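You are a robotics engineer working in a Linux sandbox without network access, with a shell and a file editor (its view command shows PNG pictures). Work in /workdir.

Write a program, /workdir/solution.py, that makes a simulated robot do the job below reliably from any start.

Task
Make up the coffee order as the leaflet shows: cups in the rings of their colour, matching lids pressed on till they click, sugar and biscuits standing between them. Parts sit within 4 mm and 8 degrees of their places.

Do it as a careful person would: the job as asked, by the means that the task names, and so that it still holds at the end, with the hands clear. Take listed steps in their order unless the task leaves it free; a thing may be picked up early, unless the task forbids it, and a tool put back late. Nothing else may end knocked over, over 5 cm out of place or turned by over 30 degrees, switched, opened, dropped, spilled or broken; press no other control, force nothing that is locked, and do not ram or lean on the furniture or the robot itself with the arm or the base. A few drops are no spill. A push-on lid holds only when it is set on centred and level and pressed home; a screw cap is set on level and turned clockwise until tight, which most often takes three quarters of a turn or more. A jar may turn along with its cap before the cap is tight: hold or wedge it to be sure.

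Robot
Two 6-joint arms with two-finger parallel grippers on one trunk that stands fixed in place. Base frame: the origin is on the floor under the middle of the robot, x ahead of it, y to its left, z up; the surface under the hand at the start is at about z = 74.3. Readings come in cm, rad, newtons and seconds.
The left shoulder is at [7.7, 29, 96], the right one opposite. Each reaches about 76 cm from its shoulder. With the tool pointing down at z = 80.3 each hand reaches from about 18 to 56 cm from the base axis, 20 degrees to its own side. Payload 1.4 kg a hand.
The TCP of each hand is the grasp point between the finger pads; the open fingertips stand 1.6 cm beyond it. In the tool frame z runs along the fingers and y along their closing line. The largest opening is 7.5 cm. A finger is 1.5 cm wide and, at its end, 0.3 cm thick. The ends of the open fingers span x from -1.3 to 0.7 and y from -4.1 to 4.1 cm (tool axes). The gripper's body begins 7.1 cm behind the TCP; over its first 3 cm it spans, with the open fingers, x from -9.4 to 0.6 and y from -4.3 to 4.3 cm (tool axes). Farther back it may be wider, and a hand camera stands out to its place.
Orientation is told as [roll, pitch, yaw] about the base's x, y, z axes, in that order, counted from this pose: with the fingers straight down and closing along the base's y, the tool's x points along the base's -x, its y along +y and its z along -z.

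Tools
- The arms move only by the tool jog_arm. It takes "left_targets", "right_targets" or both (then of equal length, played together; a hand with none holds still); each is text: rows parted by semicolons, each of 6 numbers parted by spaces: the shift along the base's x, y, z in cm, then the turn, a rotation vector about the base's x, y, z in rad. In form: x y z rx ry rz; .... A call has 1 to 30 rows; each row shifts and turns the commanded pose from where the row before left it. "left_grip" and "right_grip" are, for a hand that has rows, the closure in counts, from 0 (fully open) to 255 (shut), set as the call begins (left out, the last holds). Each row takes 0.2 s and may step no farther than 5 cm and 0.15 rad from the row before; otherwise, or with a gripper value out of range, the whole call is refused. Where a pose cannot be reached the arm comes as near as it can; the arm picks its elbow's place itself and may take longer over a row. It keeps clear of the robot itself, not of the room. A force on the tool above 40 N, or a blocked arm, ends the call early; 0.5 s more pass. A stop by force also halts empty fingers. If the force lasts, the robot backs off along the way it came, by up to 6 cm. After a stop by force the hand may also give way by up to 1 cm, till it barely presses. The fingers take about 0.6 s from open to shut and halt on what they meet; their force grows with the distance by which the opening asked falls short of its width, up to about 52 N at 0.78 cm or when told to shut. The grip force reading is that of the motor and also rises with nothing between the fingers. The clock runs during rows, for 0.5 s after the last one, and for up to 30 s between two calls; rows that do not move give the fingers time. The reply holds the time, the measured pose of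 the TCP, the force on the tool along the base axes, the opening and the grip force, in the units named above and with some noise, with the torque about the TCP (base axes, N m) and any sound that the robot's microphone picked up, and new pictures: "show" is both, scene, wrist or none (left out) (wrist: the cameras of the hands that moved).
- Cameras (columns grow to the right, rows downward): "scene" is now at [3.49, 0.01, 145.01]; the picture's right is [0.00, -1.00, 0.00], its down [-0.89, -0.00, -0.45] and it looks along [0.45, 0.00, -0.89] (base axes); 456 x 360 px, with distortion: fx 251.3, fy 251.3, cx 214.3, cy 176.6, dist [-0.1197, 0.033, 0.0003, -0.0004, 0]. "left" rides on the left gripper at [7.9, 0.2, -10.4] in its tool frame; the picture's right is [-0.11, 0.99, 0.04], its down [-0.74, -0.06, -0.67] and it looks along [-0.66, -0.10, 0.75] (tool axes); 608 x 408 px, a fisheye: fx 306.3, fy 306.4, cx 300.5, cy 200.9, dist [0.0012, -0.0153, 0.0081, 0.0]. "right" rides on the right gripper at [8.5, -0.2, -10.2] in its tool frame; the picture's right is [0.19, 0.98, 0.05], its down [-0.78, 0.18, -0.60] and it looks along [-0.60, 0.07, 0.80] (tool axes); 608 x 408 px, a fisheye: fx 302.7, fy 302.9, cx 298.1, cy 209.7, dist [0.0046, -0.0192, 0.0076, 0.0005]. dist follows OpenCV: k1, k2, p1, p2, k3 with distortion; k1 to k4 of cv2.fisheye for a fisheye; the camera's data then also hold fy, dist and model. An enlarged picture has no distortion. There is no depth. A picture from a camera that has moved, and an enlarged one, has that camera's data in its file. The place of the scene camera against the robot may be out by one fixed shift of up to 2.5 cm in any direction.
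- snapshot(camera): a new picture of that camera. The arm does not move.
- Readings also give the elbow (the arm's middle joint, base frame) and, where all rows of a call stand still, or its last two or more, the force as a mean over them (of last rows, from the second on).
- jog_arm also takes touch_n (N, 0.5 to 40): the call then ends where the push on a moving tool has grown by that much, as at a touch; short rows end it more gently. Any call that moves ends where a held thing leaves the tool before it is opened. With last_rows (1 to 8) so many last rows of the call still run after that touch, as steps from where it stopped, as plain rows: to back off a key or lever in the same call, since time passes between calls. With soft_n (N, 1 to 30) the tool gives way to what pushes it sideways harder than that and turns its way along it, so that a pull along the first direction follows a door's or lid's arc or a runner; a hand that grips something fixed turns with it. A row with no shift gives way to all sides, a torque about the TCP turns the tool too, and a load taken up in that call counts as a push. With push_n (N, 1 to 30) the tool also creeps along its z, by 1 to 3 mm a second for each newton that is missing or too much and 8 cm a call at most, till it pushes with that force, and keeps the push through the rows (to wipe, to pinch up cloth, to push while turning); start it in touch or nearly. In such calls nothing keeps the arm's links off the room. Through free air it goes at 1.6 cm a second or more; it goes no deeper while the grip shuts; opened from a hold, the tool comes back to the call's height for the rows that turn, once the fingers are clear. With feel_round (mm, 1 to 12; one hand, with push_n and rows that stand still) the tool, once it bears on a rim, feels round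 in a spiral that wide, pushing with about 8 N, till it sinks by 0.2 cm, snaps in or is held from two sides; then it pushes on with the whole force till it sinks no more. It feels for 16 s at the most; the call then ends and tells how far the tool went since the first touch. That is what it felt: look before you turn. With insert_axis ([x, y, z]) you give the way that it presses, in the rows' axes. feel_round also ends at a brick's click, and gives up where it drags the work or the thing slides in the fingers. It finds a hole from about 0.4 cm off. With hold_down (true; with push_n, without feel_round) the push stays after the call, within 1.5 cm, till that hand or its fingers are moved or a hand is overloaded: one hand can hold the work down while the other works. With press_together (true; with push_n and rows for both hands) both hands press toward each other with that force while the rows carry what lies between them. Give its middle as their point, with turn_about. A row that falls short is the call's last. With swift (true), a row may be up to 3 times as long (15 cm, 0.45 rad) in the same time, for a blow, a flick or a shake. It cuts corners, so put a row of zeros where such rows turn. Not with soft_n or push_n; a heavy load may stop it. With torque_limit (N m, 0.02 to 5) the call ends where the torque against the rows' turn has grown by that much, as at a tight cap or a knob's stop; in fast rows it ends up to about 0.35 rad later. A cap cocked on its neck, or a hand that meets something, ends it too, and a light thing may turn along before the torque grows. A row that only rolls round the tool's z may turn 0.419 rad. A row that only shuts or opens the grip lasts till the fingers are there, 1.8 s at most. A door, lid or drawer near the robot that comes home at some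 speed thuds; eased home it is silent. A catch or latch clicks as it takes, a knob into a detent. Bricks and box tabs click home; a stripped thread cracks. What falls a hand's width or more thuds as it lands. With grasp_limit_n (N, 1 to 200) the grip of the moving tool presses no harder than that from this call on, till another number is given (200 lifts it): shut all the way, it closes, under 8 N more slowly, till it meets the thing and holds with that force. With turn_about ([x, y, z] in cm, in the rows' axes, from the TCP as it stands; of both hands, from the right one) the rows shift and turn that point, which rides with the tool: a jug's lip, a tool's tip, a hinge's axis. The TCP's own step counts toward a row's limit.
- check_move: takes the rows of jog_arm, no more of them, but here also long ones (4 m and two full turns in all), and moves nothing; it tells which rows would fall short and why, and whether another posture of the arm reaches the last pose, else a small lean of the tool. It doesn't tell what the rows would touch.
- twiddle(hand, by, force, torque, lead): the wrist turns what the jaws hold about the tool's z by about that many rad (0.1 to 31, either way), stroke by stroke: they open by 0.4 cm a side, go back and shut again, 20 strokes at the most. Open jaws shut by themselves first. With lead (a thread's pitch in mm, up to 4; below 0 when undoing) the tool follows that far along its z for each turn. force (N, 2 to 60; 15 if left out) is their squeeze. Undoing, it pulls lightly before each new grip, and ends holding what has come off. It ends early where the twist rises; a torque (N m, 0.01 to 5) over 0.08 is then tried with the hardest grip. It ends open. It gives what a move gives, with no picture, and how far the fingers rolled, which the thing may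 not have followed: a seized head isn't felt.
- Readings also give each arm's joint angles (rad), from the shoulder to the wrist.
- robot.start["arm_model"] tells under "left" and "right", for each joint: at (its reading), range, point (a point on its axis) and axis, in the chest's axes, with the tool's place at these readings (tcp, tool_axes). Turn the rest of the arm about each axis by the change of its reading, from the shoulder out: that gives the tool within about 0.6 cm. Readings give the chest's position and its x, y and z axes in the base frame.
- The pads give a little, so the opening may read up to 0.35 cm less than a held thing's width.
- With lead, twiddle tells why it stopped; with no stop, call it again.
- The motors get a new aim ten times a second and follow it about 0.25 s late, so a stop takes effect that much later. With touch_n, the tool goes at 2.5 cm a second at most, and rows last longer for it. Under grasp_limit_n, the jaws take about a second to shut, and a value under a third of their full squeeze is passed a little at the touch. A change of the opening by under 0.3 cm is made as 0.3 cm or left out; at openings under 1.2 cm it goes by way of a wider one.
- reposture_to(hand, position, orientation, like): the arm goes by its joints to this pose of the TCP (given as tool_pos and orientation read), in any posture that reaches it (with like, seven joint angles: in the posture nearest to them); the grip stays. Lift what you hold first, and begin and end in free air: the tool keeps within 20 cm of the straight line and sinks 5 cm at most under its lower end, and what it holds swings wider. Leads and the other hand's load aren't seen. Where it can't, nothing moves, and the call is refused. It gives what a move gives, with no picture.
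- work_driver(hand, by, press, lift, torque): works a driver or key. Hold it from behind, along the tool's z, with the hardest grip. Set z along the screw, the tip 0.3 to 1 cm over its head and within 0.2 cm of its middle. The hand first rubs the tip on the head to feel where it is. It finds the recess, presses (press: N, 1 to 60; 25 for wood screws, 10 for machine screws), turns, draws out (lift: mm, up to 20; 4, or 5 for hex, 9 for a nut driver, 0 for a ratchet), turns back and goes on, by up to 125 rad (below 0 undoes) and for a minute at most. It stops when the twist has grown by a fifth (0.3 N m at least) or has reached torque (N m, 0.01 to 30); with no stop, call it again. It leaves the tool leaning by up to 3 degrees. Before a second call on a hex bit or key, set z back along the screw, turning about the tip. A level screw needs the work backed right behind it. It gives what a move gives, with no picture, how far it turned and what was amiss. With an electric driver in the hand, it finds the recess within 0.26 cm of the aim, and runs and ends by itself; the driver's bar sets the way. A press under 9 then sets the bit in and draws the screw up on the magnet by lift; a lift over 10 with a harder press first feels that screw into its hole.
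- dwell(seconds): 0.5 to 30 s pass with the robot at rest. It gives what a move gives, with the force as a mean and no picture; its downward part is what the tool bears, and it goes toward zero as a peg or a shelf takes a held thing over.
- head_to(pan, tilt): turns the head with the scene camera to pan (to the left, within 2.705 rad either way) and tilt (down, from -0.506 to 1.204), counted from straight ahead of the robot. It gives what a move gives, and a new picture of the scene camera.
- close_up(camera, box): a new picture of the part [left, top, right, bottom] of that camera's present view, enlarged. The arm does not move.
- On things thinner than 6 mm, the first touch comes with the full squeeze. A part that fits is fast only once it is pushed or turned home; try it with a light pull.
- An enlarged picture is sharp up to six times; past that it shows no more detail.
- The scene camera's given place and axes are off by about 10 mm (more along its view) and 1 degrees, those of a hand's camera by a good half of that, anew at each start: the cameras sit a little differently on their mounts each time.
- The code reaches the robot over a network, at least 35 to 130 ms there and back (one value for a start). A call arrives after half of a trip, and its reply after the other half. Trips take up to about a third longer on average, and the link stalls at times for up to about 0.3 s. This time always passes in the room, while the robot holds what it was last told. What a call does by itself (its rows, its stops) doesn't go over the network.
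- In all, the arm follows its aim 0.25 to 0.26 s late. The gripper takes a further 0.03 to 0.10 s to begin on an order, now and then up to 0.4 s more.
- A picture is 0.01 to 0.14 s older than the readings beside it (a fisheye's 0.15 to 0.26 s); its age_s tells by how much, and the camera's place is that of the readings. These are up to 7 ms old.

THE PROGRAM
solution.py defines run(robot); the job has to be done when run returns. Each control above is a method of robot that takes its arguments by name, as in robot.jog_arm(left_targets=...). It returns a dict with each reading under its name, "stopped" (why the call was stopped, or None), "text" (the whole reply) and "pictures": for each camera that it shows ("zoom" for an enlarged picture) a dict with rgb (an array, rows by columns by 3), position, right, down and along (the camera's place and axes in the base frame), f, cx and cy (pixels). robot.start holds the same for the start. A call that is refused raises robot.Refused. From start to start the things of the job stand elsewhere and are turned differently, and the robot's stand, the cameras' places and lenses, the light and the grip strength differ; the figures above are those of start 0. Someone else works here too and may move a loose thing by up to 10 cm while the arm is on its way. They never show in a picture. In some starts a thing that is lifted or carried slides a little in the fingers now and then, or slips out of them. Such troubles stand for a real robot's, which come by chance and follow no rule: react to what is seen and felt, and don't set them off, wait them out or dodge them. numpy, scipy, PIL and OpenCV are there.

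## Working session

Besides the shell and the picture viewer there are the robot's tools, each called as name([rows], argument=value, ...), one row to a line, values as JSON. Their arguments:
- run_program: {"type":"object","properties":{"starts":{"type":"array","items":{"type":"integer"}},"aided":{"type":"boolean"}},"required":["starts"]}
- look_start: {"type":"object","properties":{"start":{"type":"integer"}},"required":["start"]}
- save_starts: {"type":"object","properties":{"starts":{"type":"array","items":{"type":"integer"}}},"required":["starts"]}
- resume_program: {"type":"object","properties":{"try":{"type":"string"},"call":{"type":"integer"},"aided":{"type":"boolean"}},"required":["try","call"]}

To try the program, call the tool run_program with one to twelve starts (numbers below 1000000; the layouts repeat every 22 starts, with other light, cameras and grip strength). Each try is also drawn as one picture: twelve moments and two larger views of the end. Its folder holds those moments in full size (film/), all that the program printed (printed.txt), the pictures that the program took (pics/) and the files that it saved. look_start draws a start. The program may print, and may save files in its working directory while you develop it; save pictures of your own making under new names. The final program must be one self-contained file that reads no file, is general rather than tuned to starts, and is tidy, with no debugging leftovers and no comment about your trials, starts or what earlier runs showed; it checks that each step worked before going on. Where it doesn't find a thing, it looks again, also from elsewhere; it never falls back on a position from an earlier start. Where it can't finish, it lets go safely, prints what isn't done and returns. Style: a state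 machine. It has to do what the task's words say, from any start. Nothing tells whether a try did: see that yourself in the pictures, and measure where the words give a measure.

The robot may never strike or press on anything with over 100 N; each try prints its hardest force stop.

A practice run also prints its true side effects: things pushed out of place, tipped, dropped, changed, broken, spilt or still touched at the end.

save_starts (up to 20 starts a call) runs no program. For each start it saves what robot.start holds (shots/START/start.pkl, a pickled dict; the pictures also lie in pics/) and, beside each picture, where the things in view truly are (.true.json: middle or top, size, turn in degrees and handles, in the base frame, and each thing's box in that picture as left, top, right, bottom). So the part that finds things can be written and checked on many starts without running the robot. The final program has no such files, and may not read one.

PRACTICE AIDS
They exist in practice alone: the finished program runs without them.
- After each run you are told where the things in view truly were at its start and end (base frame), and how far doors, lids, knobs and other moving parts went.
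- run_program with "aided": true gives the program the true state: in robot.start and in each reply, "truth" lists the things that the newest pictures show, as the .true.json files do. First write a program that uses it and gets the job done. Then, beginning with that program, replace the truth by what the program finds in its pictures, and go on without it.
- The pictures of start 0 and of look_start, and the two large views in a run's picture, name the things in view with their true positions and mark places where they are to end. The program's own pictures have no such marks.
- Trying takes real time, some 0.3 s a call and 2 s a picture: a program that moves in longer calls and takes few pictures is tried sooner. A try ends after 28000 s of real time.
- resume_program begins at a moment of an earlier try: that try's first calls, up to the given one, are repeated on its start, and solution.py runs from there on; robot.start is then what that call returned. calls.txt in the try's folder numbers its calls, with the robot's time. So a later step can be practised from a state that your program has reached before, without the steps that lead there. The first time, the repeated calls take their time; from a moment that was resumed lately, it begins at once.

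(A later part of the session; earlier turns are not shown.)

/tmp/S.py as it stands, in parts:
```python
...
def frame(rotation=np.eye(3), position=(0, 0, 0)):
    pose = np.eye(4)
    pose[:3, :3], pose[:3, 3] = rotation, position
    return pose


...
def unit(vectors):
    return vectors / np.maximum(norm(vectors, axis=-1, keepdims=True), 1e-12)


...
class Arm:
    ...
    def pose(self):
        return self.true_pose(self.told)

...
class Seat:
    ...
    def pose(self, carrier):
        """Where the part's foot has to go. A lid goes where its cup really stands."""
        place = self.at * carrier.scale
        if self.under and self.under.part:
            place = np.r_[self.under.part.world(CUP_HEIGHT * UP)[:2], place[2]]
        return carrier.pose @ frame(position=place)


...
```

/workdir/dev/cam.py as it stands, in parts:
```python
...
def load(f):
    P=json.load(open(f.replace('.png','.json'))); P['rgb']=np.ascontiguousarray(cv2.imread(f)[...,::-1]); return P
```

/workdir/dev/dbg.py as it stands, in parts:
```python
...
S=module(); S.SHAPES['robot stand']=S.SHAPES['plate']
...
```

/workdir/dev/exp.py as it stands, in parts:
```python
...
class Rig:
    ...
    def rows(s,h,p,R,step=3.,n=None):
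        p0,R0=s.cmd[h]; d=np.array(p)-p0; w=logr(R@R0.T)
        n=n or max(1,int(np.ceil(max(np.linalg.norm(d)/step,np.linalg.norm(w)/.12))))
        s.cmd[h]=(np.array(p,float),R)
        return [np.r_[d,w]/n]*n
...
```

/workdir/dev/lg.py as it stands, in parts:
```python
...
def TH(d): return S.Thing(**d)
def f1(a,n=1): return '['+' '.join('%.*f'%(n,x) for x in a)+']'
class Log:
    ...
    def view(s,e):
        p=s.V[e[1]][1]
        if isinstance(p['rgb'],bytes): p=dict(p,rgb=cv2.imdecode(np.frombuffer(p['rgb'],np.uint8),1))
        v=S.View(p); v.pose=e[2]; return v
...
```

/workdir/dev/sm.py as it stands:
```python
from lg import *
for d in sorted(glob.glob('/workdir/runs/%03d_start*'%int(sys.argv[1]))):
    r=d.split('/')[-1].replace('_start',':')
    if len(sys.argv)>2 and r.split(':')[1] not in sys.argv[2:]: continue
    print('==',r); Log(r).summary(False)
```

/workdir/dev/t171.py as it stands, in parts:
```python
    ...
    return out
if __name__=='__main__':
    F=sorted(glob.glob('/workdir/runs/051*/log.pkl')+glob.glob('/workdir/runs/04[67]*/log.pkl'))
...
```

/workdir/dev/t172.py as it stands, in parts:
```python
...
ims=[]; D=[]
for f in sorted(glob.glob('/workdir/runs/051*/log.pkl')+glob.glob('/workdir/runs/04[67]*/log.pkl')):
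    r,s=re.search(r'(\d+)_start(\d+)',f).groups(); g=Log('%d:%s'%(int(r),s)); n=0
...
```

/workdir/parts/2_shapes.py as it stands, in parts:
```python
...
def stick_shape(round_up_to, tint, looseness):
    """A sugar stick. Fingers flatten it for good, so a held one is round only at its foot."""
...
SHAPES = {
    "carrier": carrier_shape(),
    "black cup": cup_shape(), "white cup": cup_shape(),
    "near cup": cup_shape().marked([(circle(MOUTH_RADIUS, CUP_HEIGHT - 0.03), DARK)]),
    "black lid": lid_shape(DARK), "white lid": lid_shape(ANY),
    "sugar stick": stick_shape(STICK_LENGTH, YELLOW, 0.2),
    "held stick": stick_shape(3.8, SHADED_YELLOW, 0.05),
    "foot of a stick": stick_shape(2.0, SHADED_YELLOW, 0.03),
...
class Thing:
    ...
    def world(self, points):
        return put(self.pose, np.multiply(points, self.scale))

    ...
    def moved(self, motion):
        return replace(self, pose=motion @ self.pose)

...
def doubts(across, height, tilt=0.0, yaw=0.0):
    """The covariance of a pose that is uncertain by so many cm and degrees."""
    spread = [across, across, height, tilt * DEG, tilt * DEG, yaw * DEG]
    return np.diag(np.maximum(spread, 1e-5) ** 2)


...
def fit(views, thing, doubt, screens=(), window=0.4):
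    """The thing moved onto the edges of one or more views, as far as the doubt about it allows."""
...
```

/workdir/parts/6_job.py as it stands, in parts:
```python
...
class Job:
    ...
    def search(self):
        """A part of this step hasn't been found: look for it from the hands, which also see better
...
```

run_program(starts=[587,590,591,592,593,594,595,596,597,598,599,600])

```text
start 587: the program ran to its end; ended at 1354 s after 923 calls; force stops 0; side effects: none; picture: runs/052_start587/film.png
truly, at the start (base frame, cm): cup carrier middle [49.2, 3.6, 75.9], turned 1.0 degrees; black piccolo cup middle [40.4, 20.3, 77.5], turned -98.0 degrees; black piccolo cup middle [50.9, 24.9, 77.5], turned -94.0 degrees; white piccolo cup middle [37.5, -18.7, 77.5], turned -82.0 degrees; white piccolo cup middle [54.1, -13.6, 77.5], turned -82.0 degrees; wrapped biscuit middle [62.9, 27.3, 78.6], turned 99.0 degrees; sugar stick middle [61.9, 33.2, 78.7]; wrapped biscuit middle [56.2, -23.1, 78.6], turned 99.0 degrees; sugar stick middle [57.1, -29.0, 78.7]; black piccolo lid middle [38.3, 41.3, 75.2], turned -105.0 degrees; black piccolo lid middle [50.9, 35.8, 75.2], turned -37.0 degrees; white piccolo lid middle [34.2, -34.1, 75.2], turned -4.0 degrees; white piccolo lid middle [47.8, -31.3, 75.2], turned 41.0 degrees; sugar caddy middle [62.4, 30.0, 75.7], turned -81.0 degrees; sugar caddy middle [56.6, -25.8, 75.7], turned -81.0 degrees
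truly, at the end (base frame, cm): cup carrier middle [49.6, 3.5, 75.9], turned 1.0 degrees; black piccolo cup middle [42.0, -1.4, 77.9], turned -119.0 degrees; black piccolo cup middle [41.8, 7.9, 77.9], turned -123.0 degrees; white piccolo cup middle [57.4, 8.2, 77.9], turned -52.0 degrees; white piccolo cup middle [57.5, -0.8, 77.9], turned -69.0 degrees; wrapped biscuit middle [49.4, 9.7, 78.4], turned 1.0 degrees; sugar stick middle [49.6, 5.5, 78.5]; wrapped biscuit middle [49.7, -2.6, 78.4], turned -177.0 degrees; sugar stick middle [49.6, 1.5, 78.5]; black piccolo lid middle [41.8, 7.9, 81.3], turned -157.0 degrees; black piccolo lid middle [42.0, -1.4, 81.3], turned -80.0 degrees; white piccolo lid middle [57.5, -0.8, 81.3], turned -107.0 degrees; white piccolo lid middle [57.4, 8.2, 81.3], turned 35.0 degrees
The order is made up.
calls 923 views 391 real 1911 cpu 164

start 590: the program ran to its end; ended at 1030 s after 701 calls; force stops 0; side effects: none; picture: runs/052_start590/film.png
truly, at the start (base frame, cm): cup carrier middle [33.0, 3.0, 76.0], turned 79.0 degrees; black piccolo cup middle [32.7, 22.4, 77.5], turned -85.0 degrees; black piccolo cup middle [52.5, 11.3, 77.5], turned -80.0 degrees; white piccolo cup middle [24.6, -16.8, 77.5], turned -107.0 degrees; white piccolo cup middle [33.8, -18.5, 77.5], turned -103.0 degrees; wrapped biscuit middle [43.7, 19.4, 78.6], turned 77.0 degrees; sugar stick middle [45.0, 25.1, 78.7]; wrapped biscuit middle [54.7, -24.5, 78.6], turned 95.0 degrees; sugar stick middle [55.2, -30.3, 78.7]; black piccolo lid middle [34.5, 37.3, 75.3], turned -87.0 degrees; black piccolo lid middle [50.3, 37.6, 75.3], turned -63.0 degrees; white piccolo lid middle [27.3, -32.3, 75.3], turned -8.0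 degrees; white piccolo lid middle [39.0, -30.9, 75.3], turned -65.0 degrees; sugar caddy middle [44.3, 22.0, 75.8], turned -103.0 degrees; sugar caddy middle [55.0, -27.2, 75.8], turned -85.0 degrees; leaflet middle [69.0, 1.4, 88.6], turned -91.0 degrees
truly, at the end (base frame, cm): cup carrier middle [33.2, 3.1, 76.0], turned 79.0 degrees; black piccolo cup middle [27.3, -3.5, 77.9], turned -124.0 degrees; black piccolo cup middle [36.1, -5.3, 77.9], turned -114.0 degrees; white piccolo cup middle [39.1, 9.8, 77.9], turned -35.0 degrees; white piccolo cup middle [30.2, 11.3, 77.9], turned -72.0 degrees; wrapped biscuit middle [39.1, 1.9, 78.4], turned 78.0 degrees; sugar stick middle [35.3, 2.7, 78.5]; wrapped biscuit middle [27.3, 4.3, 78.4], turned 80.0 degrees; sugar stick middle [31.2, 3.4, 78.5]; black piccolo lid middle [36.1, -5.3, 81.2], turned -155.0 degrees; black piccolo lid middle [27.3, -3.5, 81.2], turned -132.0 degrees; white piccolo lid middle [39.1, 9.8, 81.2], turned 103.0 degrees; white piccolo lid middle [30.2, 11.3, 81.2], turned -2.0 degrees; sugar caddy middle [44.3, 22.0, 75.8], turned -103.0 degrees
The order is made up.
calls 701 views 286 real 1591 cpu 97

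start 591: the program ran to its end; ended at 1078 s after 784 calls; force stops 0; side effects: none; picture: runs/052_start591/film.png
truly, at the start (base frame, cm): cup carrier middle [42.6, 8.4, 75.5], turned 97.0 degrees; black piccolo cup middle [31.5, 32.6, 77.0], turned -56.0 degrees; black piccolo cup middle [42.3, 30.8, 77.0], turned -151.0 degrees; white piccolo cup middle [29.0, -12.0, 77.0], turned -130.0 degrees; white piccolo cup middle [48.4, -10.1, 77.0], turned -76.0 degrees; wrapped biscuit middle [57.9, 37.1, 78.0], turned 75.0 degrees; sugar stick middle [59.4, 42.5, 78.1]; wrapped biscuit middle [55.9, -17.9, 78.0], turned 112.0 degrees; sugar stick middle [57.9, -23.2, 78.1]; black piccolo lid middle [28.7, 42.2, 74.8], turned -121.0 degrees; black piccolo lid middle [46.8, 40.4, 74.8], turned -71.0 degrees; white piccolo lid middle [32.8, -27.6, 74.8], turned -14.0 degrees; white piccolo lid middle [48.7, -24.0, 74.8], turned 77.0 degrees; sugar caddy middle [58.6, 39.7, 75.3], turned -105.0 degrees; sugar caddy middle [56.8, -20.4, 75.3], turned -68.0 degrees
truly, at the end (base frame, cm): cup carrier middle [43.1, 8.6, 75.5], turned 97.0 degrees; black piccolo cup middle [39.8, 0.7, 77.4], turned -58.0 degrees; black piccolo cup middle [48.2, 2.0, 77.4], turned 178.0 degrees; white piccolo cup middle [38.0, 15.4, 77.4], turned -88.0 degrees; white piccolo cup middle [46.7, 16.5, 77.4], turned -55.0 degrees; wrapped biscuit middle [48.9, 9.2, 77.8], turned 97.0 degrees; sugar stick middle [45.1, 8.8, 78.0]; wrapped biscuit middle [37.4, 8.0, 77.8], turned 98.0 degrees; sugar stick middle [41.1, 8.4, 77.9]; black piccolo lid middle [39.8, 0.7, 80.5], turned 127.0 degrees; black piccolo lid middle [48.2, 2.0, 80.5], turned -119.0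 degrees; white piccolo lid middle [46.7, 16.5, 80.5], turned 0.0 degrees; white piccolo lid middle [38.0, 15.4, 80.5], turned 112.0 degrees
The order is made up.
calls 784 views 346 real 1684 cpu 113

start 592: the program ran to its end; ended at 1108 s after 790 calls; force stops 0; side effects: none; picture: runs/052_start592/film.png
truly, at the start (base frame, cm): cup carrier middle [41.5, 3.2, 75.0], turned 78.0 degrees; black piccolo cup middle [37.5, 24.8, 76.5], turned -136.0 degrees; black piccolo cup middle [46.9, 22.0, 76.5], turned -79.0 degrees; white piccolo cup middle [37.4, -18.8, 76.5], turned -101.0 degrees; white piccolo cup middle [50.5, -17.2, 76.5], turned 75.0 degrees; wrapped biscuit middle [58.2, 29.1, 77.6], turned 65.0 degrees; sugar stick middle [60.6, 34.4, 77.7]; wrapped biscuit middle [71.3, -17.9, 77.6], turned -102.0 degrees; sugar stick middle [70.0, -23.5, 77.7]; black piccolo lid middle [34.5, 39.1, 74.3], turned -62.0 degrees; black piccolo lid middle [46.7, 35.3, 74.3], turned 32.0 degrees; white piccolo lid middle [35.8, -29.7, 74.3], turned 25.0 degrees; white piccolo lid middle [48.1, -32.6, 74.3], turned 38.0 degrees; sugar caddy middle [59.3, 31.6, 74.8], turned -115.0 degrees; leaflet middle [73.4, 9.7, 86.7], turned -92.0 degrees
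truly, at the end (base frame, cm): cup carrier middle [41.9, 3.4, 75.0], turned 78.0 degrees; black piccolo cup middle [36.1, -3.2, 76.9], turned -176.0 degrees; black piccolo cup middle [44.8, -5.0, 76.9], turned -115.0 degrees; white piccolo cup middle [48.0, 9.9, 76.9], turned -76.0 degrees; white piccolo cup middle [39.3, 11.8, 76.9], turned 114.0 degrees; wrapped biscuit middle [47.8, 2.0, 77.4], turned 78.0 degrees; sugar stick middle [39.9, 3.8, 77.5]; wrapped biscuit middle [36.2, 4.7, 77.4], turned -102.0 degrees; sugar stick middle [43.9, 3.0, 77.5]; black piccolo lid middle [44.8, -5.0, 80.2], turned -120.0 degrees; black piccolo lid middle [36.1, -3.2, 80.2], turned -33.0 degrees; white piccolo lid middle [39.3, 11.8, 80.2], turned 79.0 degrees; white piccolo lid middle [48.0, 9.9, 80.2], turned 78.0 degrees
The order is made up.
calls 790 views 343 real 1713 cpu 111

start 593: the program ran to its end; ended at 1103 s after 789 calls; force stops 0; side effects: none; picture: runs/052_start593/film.png
truly, at the start (base frame, cm): cup carrier middle [44.1, 11.4, 74.7], turned -6.0 degrees; black piccolo cup middle [29.5, 29.7, 76.4], turned -116.0 degrees; black piccolo cup middle [41.2, 26.6, 76.4], turned -97.0 degrees; white piccolo cup middle [35.1, -13.6, 76.4], turned -75.0 degrees; white piccolo cup middle [46.6, -14.6, 76.4], turned -83.0 degrees; wrapped biscuit middle [64.8, 29.4, 77.5], turned -87.0 degrees; sugar stick middle [64.8, 35.6, 77.7]; wrapped biscuit middle [57.5, -17.2, 77.5], turned -88.0 degrees; sugar stick middle [57.5, -23.6, 77.7]; black piccolo lid middle [34.4, 38.4, 73.9], turned -116.0 degrees; black piccolo lid middle [51.0, 29.7, 73.9], turned -29.0 degrees; white piccolo lid middle [29.1, -26.4, 73.9], turned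 17.0 degrees; white piccolo lid middle [45.0, -24.2, 73.9], turned 90.0 degrees; sugar caddy middle [64.8, 32.4, 74.4], turned -90.0 degrees; sugar caddy middle [57.5, -20.2, 74.4], turned -90.0 degrees
truly, at the end (base frame, cm): cup carrier middle [44.5, 11.4, 74.7], turned -6.0 degrees; black piccolo cup middle [35.9, 7.4, 76.8], turned 153.0 degrees; black piccolo cup middle [36.9, 17.1, 76.8], turned -110.0 degrees; white piccolo cup middle [53.4, 15.2, 76.8], turned -43.0 degrees; white piccolo cup middle [52.1, 5.5, 76.8], turned -58.0 degrees; wrapped biscuit middle [45.3, 17.9, 77.3], turned 174.0 degrees; sugar stick middle [44.8, 13.6, 77.5]; wrapped biscuit middle [43.8, 4.8, 77.3], turned -4.0 degrees; sugar stick middle [44.4, 9.2, 77.5]; black piccolo lid middle [35.9, 7.4, 80.4], turned -176.0 degrees; black piccolo lid middle [36.9, 17.1, 80.4], turned -47.0 degrees; white piccolo lid middle [53.4, 15.2, 80.4], turned 68.0 degrees; white piccolo lid middle [52.1, 5.5, 80.4], turned 119.0 degrees
The order is made up.
calls 789 views 345 real 1733 cpu 111

start 594: the program ran to its end; ended at 962 s after 712 calls; force stops 0; side effects: none; picture: runs/052_start594/film.png
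truly, at the start (base frame, cm): cup carrier middle [36.4, -2.5, 75.8], turned -16.0 degrees; black piccolo cup middle [26.2, 21.5, 77.4], turned -111.0 degrees; black piccolo cup middle [38.2, 18.6, 77.4], turned -131.0 degrees; white piccolo cup middle [30.1, -21.4, 77.4], turned -76.0 degrees; white piccolo cup middle [40.7, -23.2, 77.4], turned -111.0 degrees; wrapped biscuit middle [55.5, 23.0, 78.6], turned 103.0 degrees; sugar stick middle [54.1, 29.0, 78.7]; wrapped biscuit middle [54.0, -27.8, 78.6], turned 73.0 degrees; sugar stick middle [53.1, -33.9, 78.7]; black piccolo lid middle [34.5, 34.2, 75.1], turned -78.0 degrees; black piccolo lid middle [45.3, 30.6, 75.1], turned -50.0 degrees; white piccolo lid middle [25.1, -34.5, 75.1], turned -20.0 degrees; white piccolo lid middle [36.5, -37.2, 75.1], turned 7.0 degrees; sugar caddy middle [54.8, 25.8, 75.6], turned -77.0 degrees; sugar caddy middle [53.6, -30.7, 75.6], turned -99.0 degrees
truly, at the end (base frame, cm): cup carrier middle [36.7, -2.6, 75.8], turned -16.0 degrees; black piccolo cup middle [27.8, -5.1, 77.9], turned -118.0 degrees; black piccolo cup middle [30.2, 4.1, 77.9], turned -170.0 degrees; white piccolo cup middle [45.7, 0.0, 77.9], turned -81.0 degrees; white piccolo cup middle [43.2, -9.3, 77.9], turned -91.0 degrees; wrapped biscuit middle [35.1, -8.6, 78.4], turned -14.0 degrees; sugar stick middle [36.1, -4.7, 78.5]; wrapped biscuit middle [38.4, 3.6, 78.4], turned 165.0 degrees; sugar stick middle [37.3, -0.4, 78.5]; black piccolo lid middle [27.8, -5.1, 81.3], turned -149.0 degrees; black piccolo lid middle [30.2, 4.1, 81.3], turned -103.0 degrees; white piccolo lid middle [43.2, -9.3, 81.3], turned 87.0 degrees; white piccolo lid middle [45.7, 0.0, 81.3], turned 59.0 degrees
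The order is made up.
calls 712 views 295 real 1536 cpu 98

start 595: the program ran to its end; ended at 1095 s after 868 calls; force stops 0; side effects: none; picture: runs/052_start595/film.png
truly, at the start (base frame, cm): cup carrier middle [46.8, 9.0, 74.6], turned -96.0 degrees; black piccolo cup middle [32.0, 23.4, 76.1], turned -79.0 degrees; black piccolo cup middle [46.7, 28.8, 76.1], turned -94.0 degrees; white piccolo cup middle [32.3, -15.5, 76.1], turned -87.0 degrees; white piccolo cup middle [39.5, -18.3, 76.1], turned -111.0 degrees; wrapped biscuit middle [60.5, 31.5, 77.1], turned 132.0 degrees; sugar stick middle [56.6, 35.7, 77.2]; wrapped biscuit middle [61.7, -10.7, 77.1], turned 96.0 degrees; sugar stick middle [62.3, -16.3, 77.2]; black piccolo lid middle [32.7, 36.3, 73.9], turned -48.0 degrees; black piccolo lid middle [46.5, 38.5, 73.9], turned -71.0 degrees; white piccolo lid middle [40.4, -27.8, 73.9], turned -25.0 degrees; white piccolo lid middle [50.1, -28.4, 73.9], turned 67.0 degrees; sugar caddy middle [58.7, 33.4, 74.4], turned -48.0 degrees; sugar caddy middle [62.0, -13.3, 74.4], turned -84.0 degrees
truly, at the end (base frame, cm): cup carrier middle [47.2, 9.1, 74.6], turned -95.0 degrees; black piccolo cup middle [43.7, 16.8, 76.4], turned -76.0 degrees; black piccolo cup middle [52.3, 16.0, 76.4], turned -109.0 degrees; white piccolo cup middle [51.0, 1.4, 76.5], turned -65.0 degrees; white piccolo cup middle [42.2, 2.2, 76.4], turned -90.0 degrees; wrapped biscuit middle [53.0, 8.5, 76.9], turned 84.0 degrees; sugar stick middle [49.2, 9.0, 77.0]; wrapped biscuit middle [41.4, 9.8, 76.9], turned 85.0 degrees; sugar stick middle [45.1, 9.4, 77.0]; black piccolo lid middle [52.3, 16.0, 79.7], turned -93.0 degrees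; black piccolo lid middle [43.7, 16.8, 79.7], turned -105.0 degrees; white piccolo lid middle [51.0, 1.4, 79.7], turned 4.0 degrees; white piccolo lid middle [42.2, 2.2, 79.7], turned 103.0 degrees
The order is made up.
calls 868 views 406 real 1807 cpu 115

start 596: the program ran to its end; ended at 1059 s after 768 calls; force stops 0; side effects: none; picture: runs/052_start596/film.png
truly, at the start (base frame, cm): cup carrier middle [41.7, 6.3, 74.6], turned 90.0 degrees; black piccolo cup middle [30.7, 27.8, 76.1], turned 67.0 degrees; black piccolo cup middle [45.8, 25.5, 76.1], turned -69.0 degrees; white piccolo cup middle [40.6, -13.7, 76.1], turned -80.0 degrees; white piccolo cup middle [49.0, -13.6, 76.1], turned -92.0 degrees; wrapped biscuit middle [58.5, 28.5, 77.1], turned 115.0 degrees; sugar stick middle [56.2, 33.6, 77.2]; wrapped biscuit middle [63.5, -13.1, 77.1], turned 88.0 degrees; sugar stick middle [63.3, -18.7, 77.2]; black piccolo lid middle [33.1, 39.9, 74.0], turned -65.0 degrees; black piccolo lid middle [51.1, 45.0, 74.0], turned -62.0 degrees; white piccolo lid middle [40.9, -24.9, 74.0], turned -52.0 degrees; white piccolo lid middle [55.6, -27.4, 74.0], turned 100.0 degrees; sugar caddy middle [57.4, 30.9, 74.4], turned -65.0 degrees; sugar caddy middle [63.4, -15.7, 74.4], turned -92.0 degrees
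truly, at the end (base frame, cm): cup carrier middle [42.0, 6.4, 74.6], turned 90.0 degrees; black piccolo cup middle [37.8, -1.0, 76.5], turned 78.0 degrees; black piccolo cup middle [46.2, -0.8, 76.5], turned -102.0 degrees; white piccolo cup middle [46.4, 13.7, 76.5], turned -41.0 degrees; white piccolo cup middle [37.9, 13.7, 76.5], turned -55.0 degrees; wrapped biscuit middle [36.3, 6.5, 76.9], turned 91.0 degrees; sugar stick middle [44.0, 6.4, 77.0]; wrapped biscuit middle [47.8, 6.4, 76.9], turned 93.0 degrees; sugar stick middle [40.1, 6.4, 77.0]; black piccolo lid middle [37.8, -1.0, 79.6], turned -142.0 degrees; black piccolo lid middle [46.2, -0.8, 79.6], turned -126.0 degrees; white piccolo lid middle [46.4, 13.7, 79.6], turned -17.0 degrees; white piccolo lid middle [37.9, 13.7, 79.6], turned 153.0 degrees
The order is made up.
calls 768 views 338 real 1702 cpu 111

start 597: the program ran to its end; ended at 1079 s after 892 calls; force stops 0; side effects: none; picture: runs/052_start597/film.png
truly, at the start (base frame, cm): cup carrier middle [42.6, 0.1, 75.3], turned -175.0 degrees; black piccolo cup middle [36.0, 23.3, 76.8], turned -85.0 degrees; black piccolo cup middle [59.6, 15.6, 76.8], turned -60.0 degrees; white piccolo cup middle [31.6, -16.5, 76.8], turned -106.0 degrees; white piccolo cup middle [43.8, -19.2, 76.8], turned -37.0 degrees; wrapped biscuit middle [64.9, 26.1, 77.9], turned 86.0 degrees; sugar stick middle [65.1, 31.8, 78.0]; wrapped biscuit middle [66.2, -17.4, 77.9], turned 66.0 degrees; sugar stick middle [63.8, -22.6, 78.0]; black piccolo lid middle [41.4, 37.2, 74.6], turned 138.0 degrees; black piccolo lid middle [50.1, 27.3, 74.6], turned -92.0 degrees; white piccolo lid middle [39.4, -34.4, 74.6], turned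 -22.0 degrees; white piccolo lid middle [56.0, -32.3, 74.6], turned 60.0 degrees; sugar caddy middle [65.0, 28.8, 75.1], turned -92.0 degrees
truly, at the end (base frame, cm): cup carrier middle [42.9, 0.1, 75.3], turned -176.0 degrees; black piccolo cup middle [50.1, 4.8, 77.2], turned -102.0 degrees; black piccolo cup middle [50.7, -3.9, 77.2], turned -81.0 degrees; white piccolo cup middle [35.9, -4.7, 77.2], turned -94.0 degrees; white piccolo cup middle [35.3, 4.0, 77.2], turned 2.0 degrees; wrapped biscuit middle [42.4, 6.0, 77.7], turned 4.0 degrees; sugar stick middle [43.1, -2.0, 77.8]; wrapped biscuit middle [43.3, -5.9, 77.7], turned -176.0 degrees; sugar stick middle [42.7, 2.1, 77.8]; black piccolo lid middle [50.7, -3.9, 80.5], turned 88.0 degrees; black piccolo lid middle [50.1, 4.8, 80.5], turned -126.0 degrees; white piccolo lid middle [35.3, 4.0, 80.5], turned 43.0 degrees; white piccolo lid middle [35.9, -4.7, 80.5], turned 107.0 degrees
The order is made up.
calls 892 views 422 real 1811 cpu 118

start 598: the program ran to its end; ended at 986 s after 729 calls; force stops 0; side effects: none; picture: runs/052_start598/film.png
truly, at the start (base frame, cm): cup carrier middle [33.3, 2.5, 75.9], turned -115.0 degrees; black piccolo cup middle [31.3, 21.9, 77.5], turned -101.0 degrees; black piccolo cup middle [39.0, 22.6, 77.5], turned -105.0 degrees; white piccolo cup middle [24.7, -18.9, 77.5], turned 180.0 degrees; white piccolo cup middle [49.6, -16.5, 77.5], turned -111.0 degrees; wrapped biscuit middle [52.6, 22.5, 78.6], turned 108.0 degrees; sugar stick middle [50.6, 28.1, 78.7]; wrapped biscuit middle [52.8, -26.4, 78.6], turned 111.0 degrees; sugar stick middle [54.8, -31.9, 78.7]; black piccolo lid middle [31.3, 34.6, 75.2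], turned -51.0 degrees; black piccolo lid middle [42.8, 34.0, 75.2], turned -155.0 degrees; white piccolo lid middle [23.8, -35.2, 75.2], turned 24.0 degrees; white piccolo lid middle [38.3, -27.7, 75.2], turned -6.0 degrees; sugar caddy middle [51.7, 25.1, 75.7], turned -70.0 degrees; sugar caddy middle [53.8, -29.0, 75.7], turned -69.0 degrees; leaflet middle [66.1, -1.1, 86.8], turned -88.0 degrees
truly, at the end (base frame, cm): cup carrier middle [33.7, 2.5, 75.9], turned -116.0 degrees; black piccolo cup middle [32.8, 11.5, 77.9], turned -96.0 degrees; black piccolo cup middle [41.2, 7.5, 77.9], turned -121.0 degrees; white piccolo cup middle [26.3, -2.5, 77.9], turned -170.0 degrees; white piccolo cup middle [34.5, -6.5, 77.9], turned -87.0 degrees; wrapped biscuit middle [39.3, -0.2, 78.4], turned 63.0 degrees; sugar stick middle [35.7, 1.5, 78.5]; wrapped biscuit middle [28.1, 5.3, 78.4], turned 64.0 degrees; sugar stick middle [31.8, 3.4, 78.5]; black piccolo lid middle [32.8, 11.5, 81.3], turned -113.0 degrees; black piccolo lid middle [41.2, 7.5, 81.3], turned 164.0 degrees; white piccolo lid middle [26.3, -2.5, 81.3], turned 163.0 degrees; white piccolo lid middle [34.5, -6.5, 81.3], turned 26.0 degrees
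The order is made up.
calls 729 views 311 real 1584 cpu 102

start 599: the program ran to its end; ended at 1164 s after 949 calls; force stops 0; side effects: none; picture: runs/052_start599/film.png
truly, at the start (base frame, cm): cup carrier middle [46.0, 8.2, 75.1], turned 92.0 degrees; black piccolo cup middle [28.5, 25.2, 76.6], turned -66.0 degrees; black piccolo cup middle [37.0, 26.6, 76.6], turned -77.0 degrees; white piccolo cup middle [40.6, -18.8, 76.6], turned -69.0 degrees; white piccolo cup middle [50.0, -12.4, 76.6], turned -80.0 degrees; wrapped biscuit middle [61.6, 31.4, 77.7], turned 80.0 degrees; sugar stick middle [62.6, 37.0, 77.8]; wrapped biscuit middle [59.8, -23.7, 77.7], turned 107.0 degrees; sugar stick middle [61.4, -29.1, 77.8]; black piccolo lid middle [31.6, 38.9, 74.4], turned -94.0 degrees; black piccolo lid middle [48.5, 27.6, 74.4], turned -22.0 degrees; white piccolo lid middle [35.7, -28.2, 74.4], turned 22.0 degrees; white piccolo lid middle [51.4, -27.0, 74.4], turned 50.0 degrees; sugar caddy middle [62.1, 34.0, 74.9], turned -100.0 degrees; sugar caddy middle [60.5, -26.2, 74.9], turned -73.0 degrees
truly, at the end (base frame, cm): cup carrier middle [46.7, 8.6, 75.1], turned 92.0 degrees; black piccolo cup middle [51.3, 1.3, 77.0], turned -38.0 degrees; black piccolo cup middle [42.6, 1.2, 77.0], turned -109.0 degrees; white piccolo cup middle [50.9, 16.2, 77.0], turned -36.0 degrees; white piccolo cup middle [42.2, 15.9, 77.0], turned -47.0 degrees; wrapped biscuit middle [52.5, 8.8, 77.5], turned 91.0 degrees; sugar stick middle [48.7, 8.8, 77.5]; wrapped biscuit middle [40.8, 8.5, 77.5], turned 90.0 degrees; sugar stick middle [44.7, 8.7, 77.6]; black piccolo lid middle [51.3, 1.3, 80.2], turned -169.0 degrees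; black piccolo lid middle [42.6, 1.2, 80.2], turned -54.0 degrees; white piccolo lid middle [42.2, 15.9, 80.2], turned 73.0 degrees; white piccolo lid middle [50.9, 16.2, 80.2], turned 95.0 degrees
The order is made up.
calls 949 views 456 real 1936 cpu 125

start 600: the program ran to its end; ended at 1388 s after 978 calls; force stops 1, the hardest at 40 N; side effects: none; picture: runs/052_start600/film.png
truly, at the start (base frame, cm): cup carrier middle [49.8, -3.7, 74.7], turned -97.0 degrees; black piccolo cup middle [42.2, 21.2, 76.2], turned -87.0 degrees; black piccolo cup middle [52.1, 15.0, 76.2], turned -85.0 degrees; white piccolo cup middle [29.6, -19.4, 76.2], turned -100.0 degrees; white piccolo cup middle [46.8, -23.7, 76.2], turned 148.0 degrees; wrapped biscuit middle [62.6, 19.8, 77.3], turned 110.0 degrees; sugar stick middle [61.1, 25.3, 77.4]; wrapped biscuit middle [55.3, -30.6, 77.3], turned 98.0 degrees; sugar stick middle [56.1, -36.2, 77.4]; black piccolo lid middle [34.2, 27.5, 74.1], turned -53.0 degrees; black piccolo lid middle [53.1, 26.7, 74.1], turned -155.0 degrees; white piccolo lid middle [32.8, -30.2, 74.1], turned -38.0 degrees; white piccolo lid middle [45.0, -37.1, 74.1], turned 50.0 degrees
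truly, at the end (base frame, cm): cup carrier middle [50.0, -3.8, 74.7], turned -97.0 degrees; black piccolo cup middle [55.3, 2.9, 76.6], turned -99.0 degrees; black piccolo cup middle [46.6, 3.9, 76.6], turned -94.0 degrees; white piccolo cup middle [44.9, -10.6, 76.6], turned -121.0 degrees; white piccolo cup middle [53.6, -11.6, 76.6], turned 162.0 degrees; wrapped biscuit middle [44.3, -3.1, 77.1], turned 82.0 degrees; sugar stick middle [52.0, -4.0, 77.2]; wrapped biscuit middle [55.8, -4.4, 77.1], turned 82.0 degrees; sugar stick middle [48.1, -3.5, 77.2]; black piccolo lid middle [46.6, 3.9, 79.8], turned -89.0 degrees; black piccolo lid middle [55.3, 2.9, 79.8], turned -165.0 degrees; white piccolo lid middle [44.9, -10.6, 79.8], turned 0.0 degrees; white piccolo lid middle [53.6, -11.6, 79.8], turned 78.0 degrees
The order is made up.
calls 978 views 434 real 2017 cpu 214
```

```bash
cd /workdir/dev && export OMP_NUM_THREADS=1 && python3 sm.py 52; cp -r ../parts parts_052; cat ../parts/*.py > final_052.py
```

```text
== 052:587
#4 c235 white lid r m1.4 t0 l34>34 agPcBt [(248, '9 (right hand): the held thing left the tool;')]  <m0.64 t0 [34 -32 75] TNoneNone>
#6 c313 white lid r m1.0 t0 l46>46 agcBt [(328, '18 (right hand): the held thing left the tool')]  <m0.78 t180 [59 -10 75] TNoneNone>
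#7 c344 white lid r m0.5 t180 l24>74 agBt   <m0.79 t180 [59 -10 75] TNoneNone>
#8 c370 white lid r m0.5 t180 l24>74 agcmH  
#9 c388 white lid l m1.5 t90 l90>0 agcmAIR  
#13 c561 sugar stick r m1.6 t0 l30>30 agdcmATmATmATIRC  
== 052:590
== 052:591
#4 c218 white lid r m1.8 t0 l25>25 aB  
#9 c419 sugar stick r m2.0 t0 l20>20 agdcmATmATmATIRC  
== 052:592
#6 c317 white lid r m2.0 t0 l20>20 agcmAImAIRC  
#9 c517 sugar stick r m1.0 t0 l46>46 agdcmATmATmATIRC  
== 052:593
#9 c494 sugar stick l m1.4 t0 l34>34 agdcmATmATmATIRC  
== 052:594
== 052:595
#8 c415 sugar stick l m2.0 t0 l20>20 agdcmATmATIRC  
#9 c545 sugar stick r m1.4 t0 l34>34 agdcmATmATmATmATIRC  
== 052:596
#8 c400 sugar stick l m2.0 t0 l20>20 agdcmATmATIRC  
#9 c524 sugar stick r m1.4 t0 l34>34 agdcmATmATIRC  
== 052:597
#8 c411 sugar stick l m1.4 t0 l34>34 agdcmATmATmATmATmATIRC  
#9 c643 sugar stick r m1.3 t0 l38>38 agdcmATmATIRC  
== 052:598
#9 c490 sugar stick l m2.0 t0 l20>20 agdcmATmATIRC  
== 052:599
#9 c508 sugar stick l m1.6 t0 l30>30 agdcmATmATmATmATmATmATmATIRC  
== 052:600
#0 c44 black cup l m2.0 t0 l20>20 aB  
#2 c97 black cup l m1.6 t0 l30>30 agBt [(111, '10 (left hand): the held thing left the tool;')]  <m0.87 t0 [42 19 76] TNoneNone>
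#6 c269 white lid r m2.0 t0 l20>20 agcmAIRC [(280, '1 (right hand): the force on the tool passed ')] 
#8 c356 black lid l m2.0 t0 l20>20 agcmAIRC [(367, '1 (left hand): the held thing left the tool; ')] 
#9 c403 black lid l m1.8 t0 l25>25 agcBt [(418, '17 (left hand): the held thing left the tool;')]  <m0.62 t11 [55 4 80] TNoneNone>
#10 c434 black lid l m1.9 t11 l28>18 agBt   <m0.64 t10 [55 4 80] TNoneNone>
#11 c462 black lid l m1.9 t10 l26>18 agBt   <m0.63 t11 [56 4 80] TNoneNone>
#12 c490 black lid l m1.9 t11 l29>24 agcmAIR  
#14 c562 sugar stick r m2.0 t0 l20>20 agdcmATmATmATIRC  
#15 c721 sugar stick l m1.6 t0 l30>30 agdcmATmATIRC  
#17 c901 biscuit r m1.4 t0 l34>34 agcmAAAIRC  
```

```bash
cd /workdir/dev && export OMP_NUM_THREADS=1 && cat > t173.py <<'E'
from lg import *
for run in sys.argv[1:]:
  N=T=0; E=[]
  for f in sorted(glob.glob('/workdir/runs/%03d_*/log.pkl'%int(run))):
    r,s=re.search(r'(\d+)_start(\d+)',f).groups()
    if (r,s)==('051','587'): continue
    g=Log('%d:%s'%(int(r),s)); rows=[]; st=None
    for e in g.L:
        if e[0]=='fit' and e[3]['name']=='foot of a stick': lf=e
        if e[0]=='hole': last=e
        elif e[0]=='print':
            p=lf[5]['pose'][:3,3]; a=S.unit((p-lf[2][:3,3])*(1,1,0)); b=S.unit((p-lf[7][0][1][:3,3])*(1,1,0)) if lf[7] else a*0
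            rows.append((last[1],last[2],last[3]@a,last[3]@b,S.norm(last[3]),last[4],e[2],last[7]))
        elif e[0]=='state':
            if st=='thread' and rows:
                T+=1; N+=e[2]=='insert'; R=np.array(rows)
                if e[2]!='insert': print(r,s,'v%d'%R[0,7],'c%d'%R[-1,0],' | '.join('h%.2f a%.2f b%.2f n%.2f lag%.2f'%tuple(x[[1,2,3,4,6]]) for x in R[-2:]))
                E+=rows
            st=e[2]; rows=[]
  E=np.array(E); print('RUN',run,N,T)
  for lo in np.arange(.8,-1.1,-.3):
    m=(E[:,1]>lo)&(E[:,1]<lo+.3); print('  %.1f'%lo,m.sum(),f1(E[m][:,[2,3,4,6]].mean(0),3),f1(E[m][:,[2,3,6]].std(0),3))
E
python3 t173.py 47 51 52
```

```text
047 440 v1 c193 h0.16 a-0.03 b0.07 n0.07 lag0.03 | h0.00 a-0.07 b0.09 n0.10 lag0.03
047 440 v2 c239 h-0.24 a-0.08 b-0.02 n0.09 lag0.06 | h-0.51 a-0.04 b-0.02 n0.05 lag0.21
047 441 v1 c190 h0.20 a0.07 b0.03 n0.09 lag0.00 | h0.07 a-0.10 b0.11 n0.13 lag0.03
047 446 v1 c96 h0.35 a0.16 b0.02 n0.18 lag-0.03 | h-0.03 a0.01 b0.09 n0.10 lag0.03
047 446 v1 c232 h-0.54 a-0.01 b0.06 n0.06 lag0.00 | h-0.76 a-0.06 b0.12 n0.12 lag0.09
047 447 v1 c197 h0.21 a0.01 b0.00 n0.02 lag-0.03 | h0.02 a-0.07 b-0.01 n0.07 lag0.00
047 448 v1 c103 h0.27 a-0.05 b0.08 n0.08 lag0.00 | h0.06 a-0.08 b0.10 n0.10 lag0.00
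047 449 v1 c102 h0.22 a-0.13 b0.07 n0.13 lag0.00 | h0.01 a-0.19 b0.08 n0.19 lag0.03
047 449 v2 c145 h0.03 a-0.13 b0.06 n0.13 lag0.00 | h-0.17 a-0.11 b0.05 n0.11 lag0.09
047 450 v1 c194 h0.36 a0.04 b0.06 n0.10 lag0.00 | h0.11 a0.11 b-0.09 n0.12 lag0.00
047 450 v2 c232 h0.23 a-0.15 b0.01 n0.16 lag0.00 | h0.04 a-0.22 b0.05 n0.23 lag0.00
047 452 v1 c187 h0.35 a-0.04 b0.05 n0.05 lag0.00 | h0.26 a-0.20 b0.09 n0.21 lag0.00
047 554 v1 c104 h0.22 a-0.03 b0.03 n0.03 lag-0.03 | h-0.01 a-0.06 b0.04 n0.06 lag-0.03
047 554 v1 c243 h0.20 a0.09 b-0.06 n0.09 lag0.00 | h0.01 a0.08 b-0.06 n0.08 lag0.00
RUN 47 24 38
  0.8 44 [0.013 -0.003 0.085 -0.001] [0.082 0.055 0.018]
  0.5 54 [0.009 0.022 0.081 0.002] [0.085 0.050 0.016]
  0.2 56 [-0.047 0.036 0.090 -0.004] [0.079 0.049 0.018]
  -0.1 51 [-0.028 0.014 0.073 0.004] [0.069 0.048 0.022]
  -0.4 38 [-0.032 0.008 0.067 0.007] [0.057 0.039 0.026]
  -0.7 36 [-0.017 0.008 0.067 0.008] [0.067 0.055 0.043]
  -1.0 28 [-0.020 0.007 0.068 0.009] [0.058 0.052 0.028]
051 582 v1 c574 h0.08 a0.03 b0.01 n0.07 lag0.00 | h-0.01 a-0.05 b0.08 n0.08 lag0.00
051 582 v2 c612 h0.18 a-0.04 b0.05 n0.05 lag0.00 | h0.05 a-0.14 b0.13 n0.14 lag-0.03
051 588 v1 c560 h0.11 a0.07 b-0.06 n0.10 lag0.03 | h-0.21 a0.13 b-0.06 n0.15 lag0.03
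051 589 v1 c446 h0.96 a0.08 b-0.06 n0.09 lag0.00 | h0.87 a-0.10 b0.11 n0.12 lag-0.09
051 589 v1 c574 h0.37 a0.04 b0.13 n0.13 lag0.00 | h0.02 a0.18 b0.04 n0.19 lag0.00
RUN 51 10 15
  0.8 23 [0.003 0.006 0.086 -0.003] [0.090 0.055 0.025]
  0.5 20 [-0.041 0.030 0.071 0.000] [0.050 0.043 0.013]
  0.2 17 [-0.007 0.027 0.066 -0.002] [0.057 0.037 0.007]
  -0.1 19 [-0.016 0.025 0.065 0.005] [0.070 0.041 0.018]
  -0.4 15 [-0.023 -0.005 0.051 0.006] [0.054 0.027 0.016]
  -0.7 14 [-0.023 -0.008 0.047 0.000] [0.043 0.028 0.011]
  -1.0 12 [-0.013 -0.014 0.054 0.000] [0.063 0.023 0.017]
052 587 v1 c618 h0.44 a0.01 b-0.03 n0.03 lag0.00 | h-0.10 a0.11 b-0.09 n0.12 lag0.03
052 587 v2 c661 h0.10 a-0.03 b0.01 n0.03 lag0.00 | h-0.02 a-0.13 b0.06 n0.13 lag0.03
052 591 v1 c476 h0.43 a-0.01 b0.00 n0.01 lag0.03 | h0.13 a-0.02 b0.11 n0.16 lag-0.03
052 591 v2 c522 h0.08 a-0.14 b0.12 n0.14 lag0.00 | h-0.33 a-0.04 b0.01 n0.06 lag0.09
052 592 v1 c571 h0.53 a-0.02 b0.10 n0.11 lag0.03 | h0.18 a0.17 b-0.11 n0.22 lag0.00
052 592 v2 c617 h-0.21 a-0.08 b0.01 n0.08 lag0.06 | h-0.50 a-0.06 b0.01 n0.07 lag0.18
052 593 v1 c555 h0.20 a-0.05 b0.02 n0.06 lag0.00 | h-0.04 a-0.11 b-0.05 n0.11 lag0.03
052 593 v2 c610 h-0.85 a-0.05 b-0.04 n0.06 lag0.00 | h-1.17 a0.02 b0.17 n0.17 lag0.21
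052 595 v1 c478 h-0.18 a-0.02 b-0.04 n0.05 lag0.06 | h-0.27 a-0.04 b-0.01 n0.05 lag0.09
052 595 v1 c605 h0.43 a-0.10 b0.07 n0.12 lag0.00 | h-0.11 a0.10 b0.05 n0.11 lag0.06
052 595 v2 c646 h-0.05 a-0.11 b-0.00 n0.11 lag0.03 | h-0.22 a-0.10 b-0.00 n0.10 lag0.09
052 595 v3 c693 h-0.29 a0.09 b-0.00 n0.09 lag0.09 | h-0.49 a0.07 b-0.02 n0.08 lag0.12
052 596 v1 c460 h0.32 a-0.17 b0.03 n0.17 lag-0.03 | h0.14 a-0.14 b0.02 n0.14 lag0.00
052 596 v1 c585 h0.21 a-0.14 b0.00 n0.14 lag0.00 | h0.02 a-0.21 b-0.00 n0.21 lag0.00
052 597 v1 c471 h0.13 a0.06 b-0.05 n0.06 lag0.00 | h-0.07 a0.10 b-0.06 n0.10 lag0.00
052 597 v2 c509 h0.15 a-0.02 b-0.03 n0.05 lag0.00 | h-0.17 a0.05 b0.06 n0.13 lag0.00
052 597 v3 c544 h0.29 a0.15 b-0.07 n0.16 lag0.00 | h0.06 a0.15 b-0.06 n0.16 lag0.00
052 597 v4 c576 h0.31 a0.17 b-0.09 n0.17 lag0.00 | h0.06 a0.26 b-0.14 n0.26 lag0.00
052 597 v1 c704 h0.24 a-0.03 b0.09 n0.09 lag0.00 | h-0.04 a0.01 b-0.08 n0.08 lag0.00
052 598 v1 c551 h0.15 a-0.01 b-0.08 n0.09 lag0.03 | h0.02 a-0.07 b-0.03 n0.08 lag0.00
052 599 v1 c565 h0.25 a0.14 b-0.03 n0.14 lag0.03 | h-0.02 a0.21 b-0.07 n0.21 lag-0.03
052 599 v2 c609 h-0.26 a-0.11 b0.00 n0.11 lag0.06 | h-0.53 a-0.07 b0.05 n0.08 lag0.12
052 599 v3 c644 h0.45 a-0.09 b0.02 n0.09 lag0.03 | h0.12 a-0.08 b0.03 n0.08 lag0.00
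052 599 v4 c682 h0.24 a-0.01 b-0.05 n0.06 lag0.00 | h0.08 a-0.05 b0.12 n0.12 lag0.00
052 599 v5 c720 h0.49 a-0.03 b0.12 n0.12 lag0.00 | h0.02 a0.03 b-0.09 n0.09 lag0.03
052 599 v6 c764 h-0.33 a-0.07 b0.04 n0.08 lag0.12 | h-0.45 a-0.05 b0.04 n0.06 lag0.18
052 600 v1 c616 h0.48 a0.11 b0.01 n0.11 lag0.00 | h0.26 a0.18 b0.01 n0.18 lag0.00
052 600 v2 c654 h0.19 a-0.09 b-0.05 n0.10 lag0.00 | h0.01 a-0.10 b-0.07 n0.12 lag0.00
052 600 v1 c781 h0.24 a-0.06 b0.06 n0.08 lag-0.03 | h-0.02 a-0.08 b0.08 n0.10 lag0.00
RUN 52 24 53
  0.8 62 [-0.022 0.015 0.087 0.006] [0.080 0.055 0.021]
  0.5 79 [-0.004 -0.005 0.080 0.001] [0.076 0.057 0.024]
  0.2 71 [-0.007 0.003 0.075 0.001] [0.078 0.054 0.021]
  -0.1 66 [-0.011 -0.005 0.082 0.003] [0.084 0.054 0.017]
  -0.4 50 [-0.007 0.005 0.068 0.022] [0.068 0.030 0.036]
  -0.7 37 [-0.004 0.016 0.060 0.015] [0.053 0.047 0.050]
  -1.0 32 [-0.003 0.000 0.053 0.003] [0.056 0.036 0.017]
```

```bash
cd /workdir/dev && export OMP_NUM_THREADS=1 && cat > t174.py <<'E'
from lg import *
from multiprocessing import Pool
TINTS=[(0,.7,-.7),(0,.55,-.85)]
SH=[{'held stick':S.stick_shape(3.8,t,.05),'foot of a stick':S.stick_shape(2.0,t,.03)} for t in TINTS]
def job(f):
    r,s=re.search(r'(\d+)_start(\d+)',f).groups(); g=Log('%d:%s'%(int(r),s)); out=[]; nt=0
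    for e in g.L:
        if e[0]=='state' and e[2]=='thread': nt+=1; arm=e[3]['arm']
        if e[0]=='fit' and e[3]['name']=='held stick': last=e
        if e[0]=='fit' and e[3]['name']=='foot of a stick': lf=e
        if e[0]=='hole': H=e
        if e[0]=='print' and (r,s)!=('051','587'):
            vs=[g.view(last)]+[g.view((0,n,p)) for n,p in last[7]]; p=TH(last[3]); sc=[TH(t) for t in last[4]]
            new=int(r)>=52; h=H[2]-.065*(not new)
            goal=H[3]+TH(lf[5]).world(max(.2,-H[2])*S.UP); row=[]
            a=S.unit((p.position-last[2][:3,3])*(1,1,0)); c=np.cross(S.UP,a)*(1 if arm=='left' else -1)
            for i,sh in enumerate(SH):
                S.SHAPES.update(sh); dz=.065*(new-i); q=p.moved(S.frame(position=dz*S.UP))
                x=S.fit(vs,q,S.doubts(.15,0,2),sc,window=.5); b=S.fit(vs,S.replace(x,name='foot of a stick'),S.doubts(.15,.05,5),sc)
                w=goal-b.world(max(.2,-H[2]-dz)*S.UP); row+=[w@a,w@c]
            out.append((r+':'+s,nt,H[1],h,e[2],*row,np.degrees(x.pose[:3,2]@a)))
    return out
if __name__=='__main__':
    F=sorted(glob.glob('/workdir/runs/05[1-9]*/log.pkl')+glob.glob('/workdir/runs/04[67]*/log.pkl'))
    with Pool(2) as P: R=sum(P.map(job,F,1),[])
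    pickle.dump(R,open('/tmp/t174.pkl','wb'))
E
python3 t174.py; cat > t175.py <<'E'
import pickle,numpy as np,itertools
np.set_printoptions(precision=3,suppress=True,linewidth=200)
R=pickle.load(open('/tmp/t174.pkl','rb')); A=np.array([r[3:] for r in R])
for lo in np.arange(.8,-1.2,-.2):
    m=(A[:,0]>lo)&(A[:,0]<lo+.2); d=A[m,4:6]-A[m,2:4]; print('%.1f'%lo,m.sum(),'new-old',d.mean(0),d.std(0),'new',A[m,4:6].mean(0),np.quantile(A[m,4],[.05,.95]),np.quantile(A[m,5],[.05,.95]))
P=[]
for k,g in itertools.groupby(R,key=lambda r:r[:2]):
    a=np.array([r[3:] for r in g]); i=abs(a[:,0]+.2).argmin()
    catch=(a[(a[:,0]<0)&(a[:,0]>-.8),1]>.08).any()
    if catch or a[-1,0]<-.6: P.append((a[i,4],k,catch,a[i]))
P.sort(key=lambda p:p[0])
for p in P:
    if p[2] or np.hypot(*p[3][4:6])>.09: print(p[1],'CATCH' if p[2] else '     ',p[3])
print(len(P))
E
python3 t175.py
```

```text
0.8 124 new-old [-0.014  0.012] [0.022 0.018] new [-0.009  0.014] [-0.121  0.129] [-0.06   0.107]
0.6 120 new-old [-0.006 -0.001] [0.016 0.017] new [-0.013  0.007] [-0.133  0.109] [-0.07   0.083]
0.4 136 new-old [-0.003 -0.01 ] [0.009 0.012] new [-0.015  0.005] [-0.118  0.115] [-0.069  0.085]
0.2 124 new-old [-0.002 -0.01 ] [0.01 0.01] new [-0.019  0.006] [-0.133  0.156] [-0.073  0.083]
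0.0 120 new-old [-0.003 -0.008] [0.012 0.011] new [-0.022 -0.007] [-0.138  0.096] [-0.082  0.065]
-0.2 115 new-old [-0.008 -0.005] [0.016 0.014] new [-0.022 -0.001] [-0.126  0.1  ] [-0.06  0.06]
-0.4 88 new-old [-0.003 -0.002] [0.014 0.016] new [-0.023 -0.008] [-0.102  0.091] [-0.065  0.057]
-0.6 75 new-old [0.001 0.001] [0.013 0.015] new [-0.013  0.   ] [-0.109  0.077] [-0.063  0.064]
-0.8 75 new-old [0.004 0.006] [0.016 0.011] new [-0.005  0.003] [-0.087  0.105] [-0.05   0.062]
-1.0 65 new-old [0.006 0.003] [0.02  0.012] new [-0.013 -0.001] [-0.109  0.085] [-0.046  0.063]
('047:554', 2)       [-0.218  0.    -0.114  0.011 -0.136  0.001 -0.339]
('052:599', 3) CATCH [-0.26   0.06  -0.119 -0.015 -0.119 -0.013 -0.166]
('047:446', 4)       [-0.132 -0.03  -0.099  0.027 -0.118  0.026  0.208]
('052:599', 7) CATCH [-0.17   0.03  -0.081  0.023 -0.107  0.013  0.471]
('047:449', 2) CATCH [-0.235  0.09  -0.107 -0.013 -0.105 -0.013 -0.953]
('046:35', 3)       [-0.149  0.    -0.097  0.043 -0.101  0.025 -0.717]
('051:589', 2)       [-0.118  0.03  -0.1   -0.002 -0.098 -0.029 -0.781]
('052:598', 3)       [-0.25   0.    -0.07   0.01  -0.094  0.006 -0.003]
('051:582', 1)       [-0.232  0.    -0.088 -0.006 -0.09  -0.029  0.401]
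('052:595', 4) CATCH [-0.223  0.09  -0.097  0.008 -0.088 -0.008 -0.398]
('047:440', 3) CATCH [-0.23   0.06  -0.103 -0.06  -0.083 -0.054 -0.255]
('047:449', 4)       [-0.203  0.    -0.064 -0.049 -0.082 -0.065  0.06 ]
('046:555', 3) CATCH [-0.309  0.12  -0.097  0.019 -0.081  0.006 -1.223]
('046:552', 3) CATCH [-0.256  0.09  -0.067  0.032 -0.072  0.045 -0.357]
('052:592', 3) CATCH [-0.206  0.06  -0.072  0.027 -0.072  0.006 -0.329]
('046:453', 3) CATCH [-0.244  0.09  -0.073 -0.054 -0.054 -0.066 -1.877]
('046:555', 2) CATCH [-0.176  0.03  -0.049 -0.071 -0.051 -0.1   -0.901]
('052:591', 2) CATCH [-0.33   0.09  -0.029 -0.029 -0.034 -0.043 -0.362]
('052:595', 1) CATCH [-0.18   0.06   0.01  -0.046 -0.    -0.055  0.385]
('046:453', 4) CATCH [-0.133  0.03   0.048  0.073  0.023  0.087 -0.957]
('046:13', 2)       [-0.201  0.     0.019 -0.062  0.029 -0.096 -1.003]
('052:600', 3)       [-0.078  0.     0.051 -0.08   0.045 -0.088 -0.394]
('052:590', 2)       [-0.277  0.03   0.095  0.016  0.094  0.019 -0.318]
('052:595', 5) CATCH [-0.13   0.06   0.091  0.04   0.095  0.036  1.16 ]
('047:450', 4)       [-0.163  0.03   0.09   0.016  0.101  0.001  0.005]
94
```

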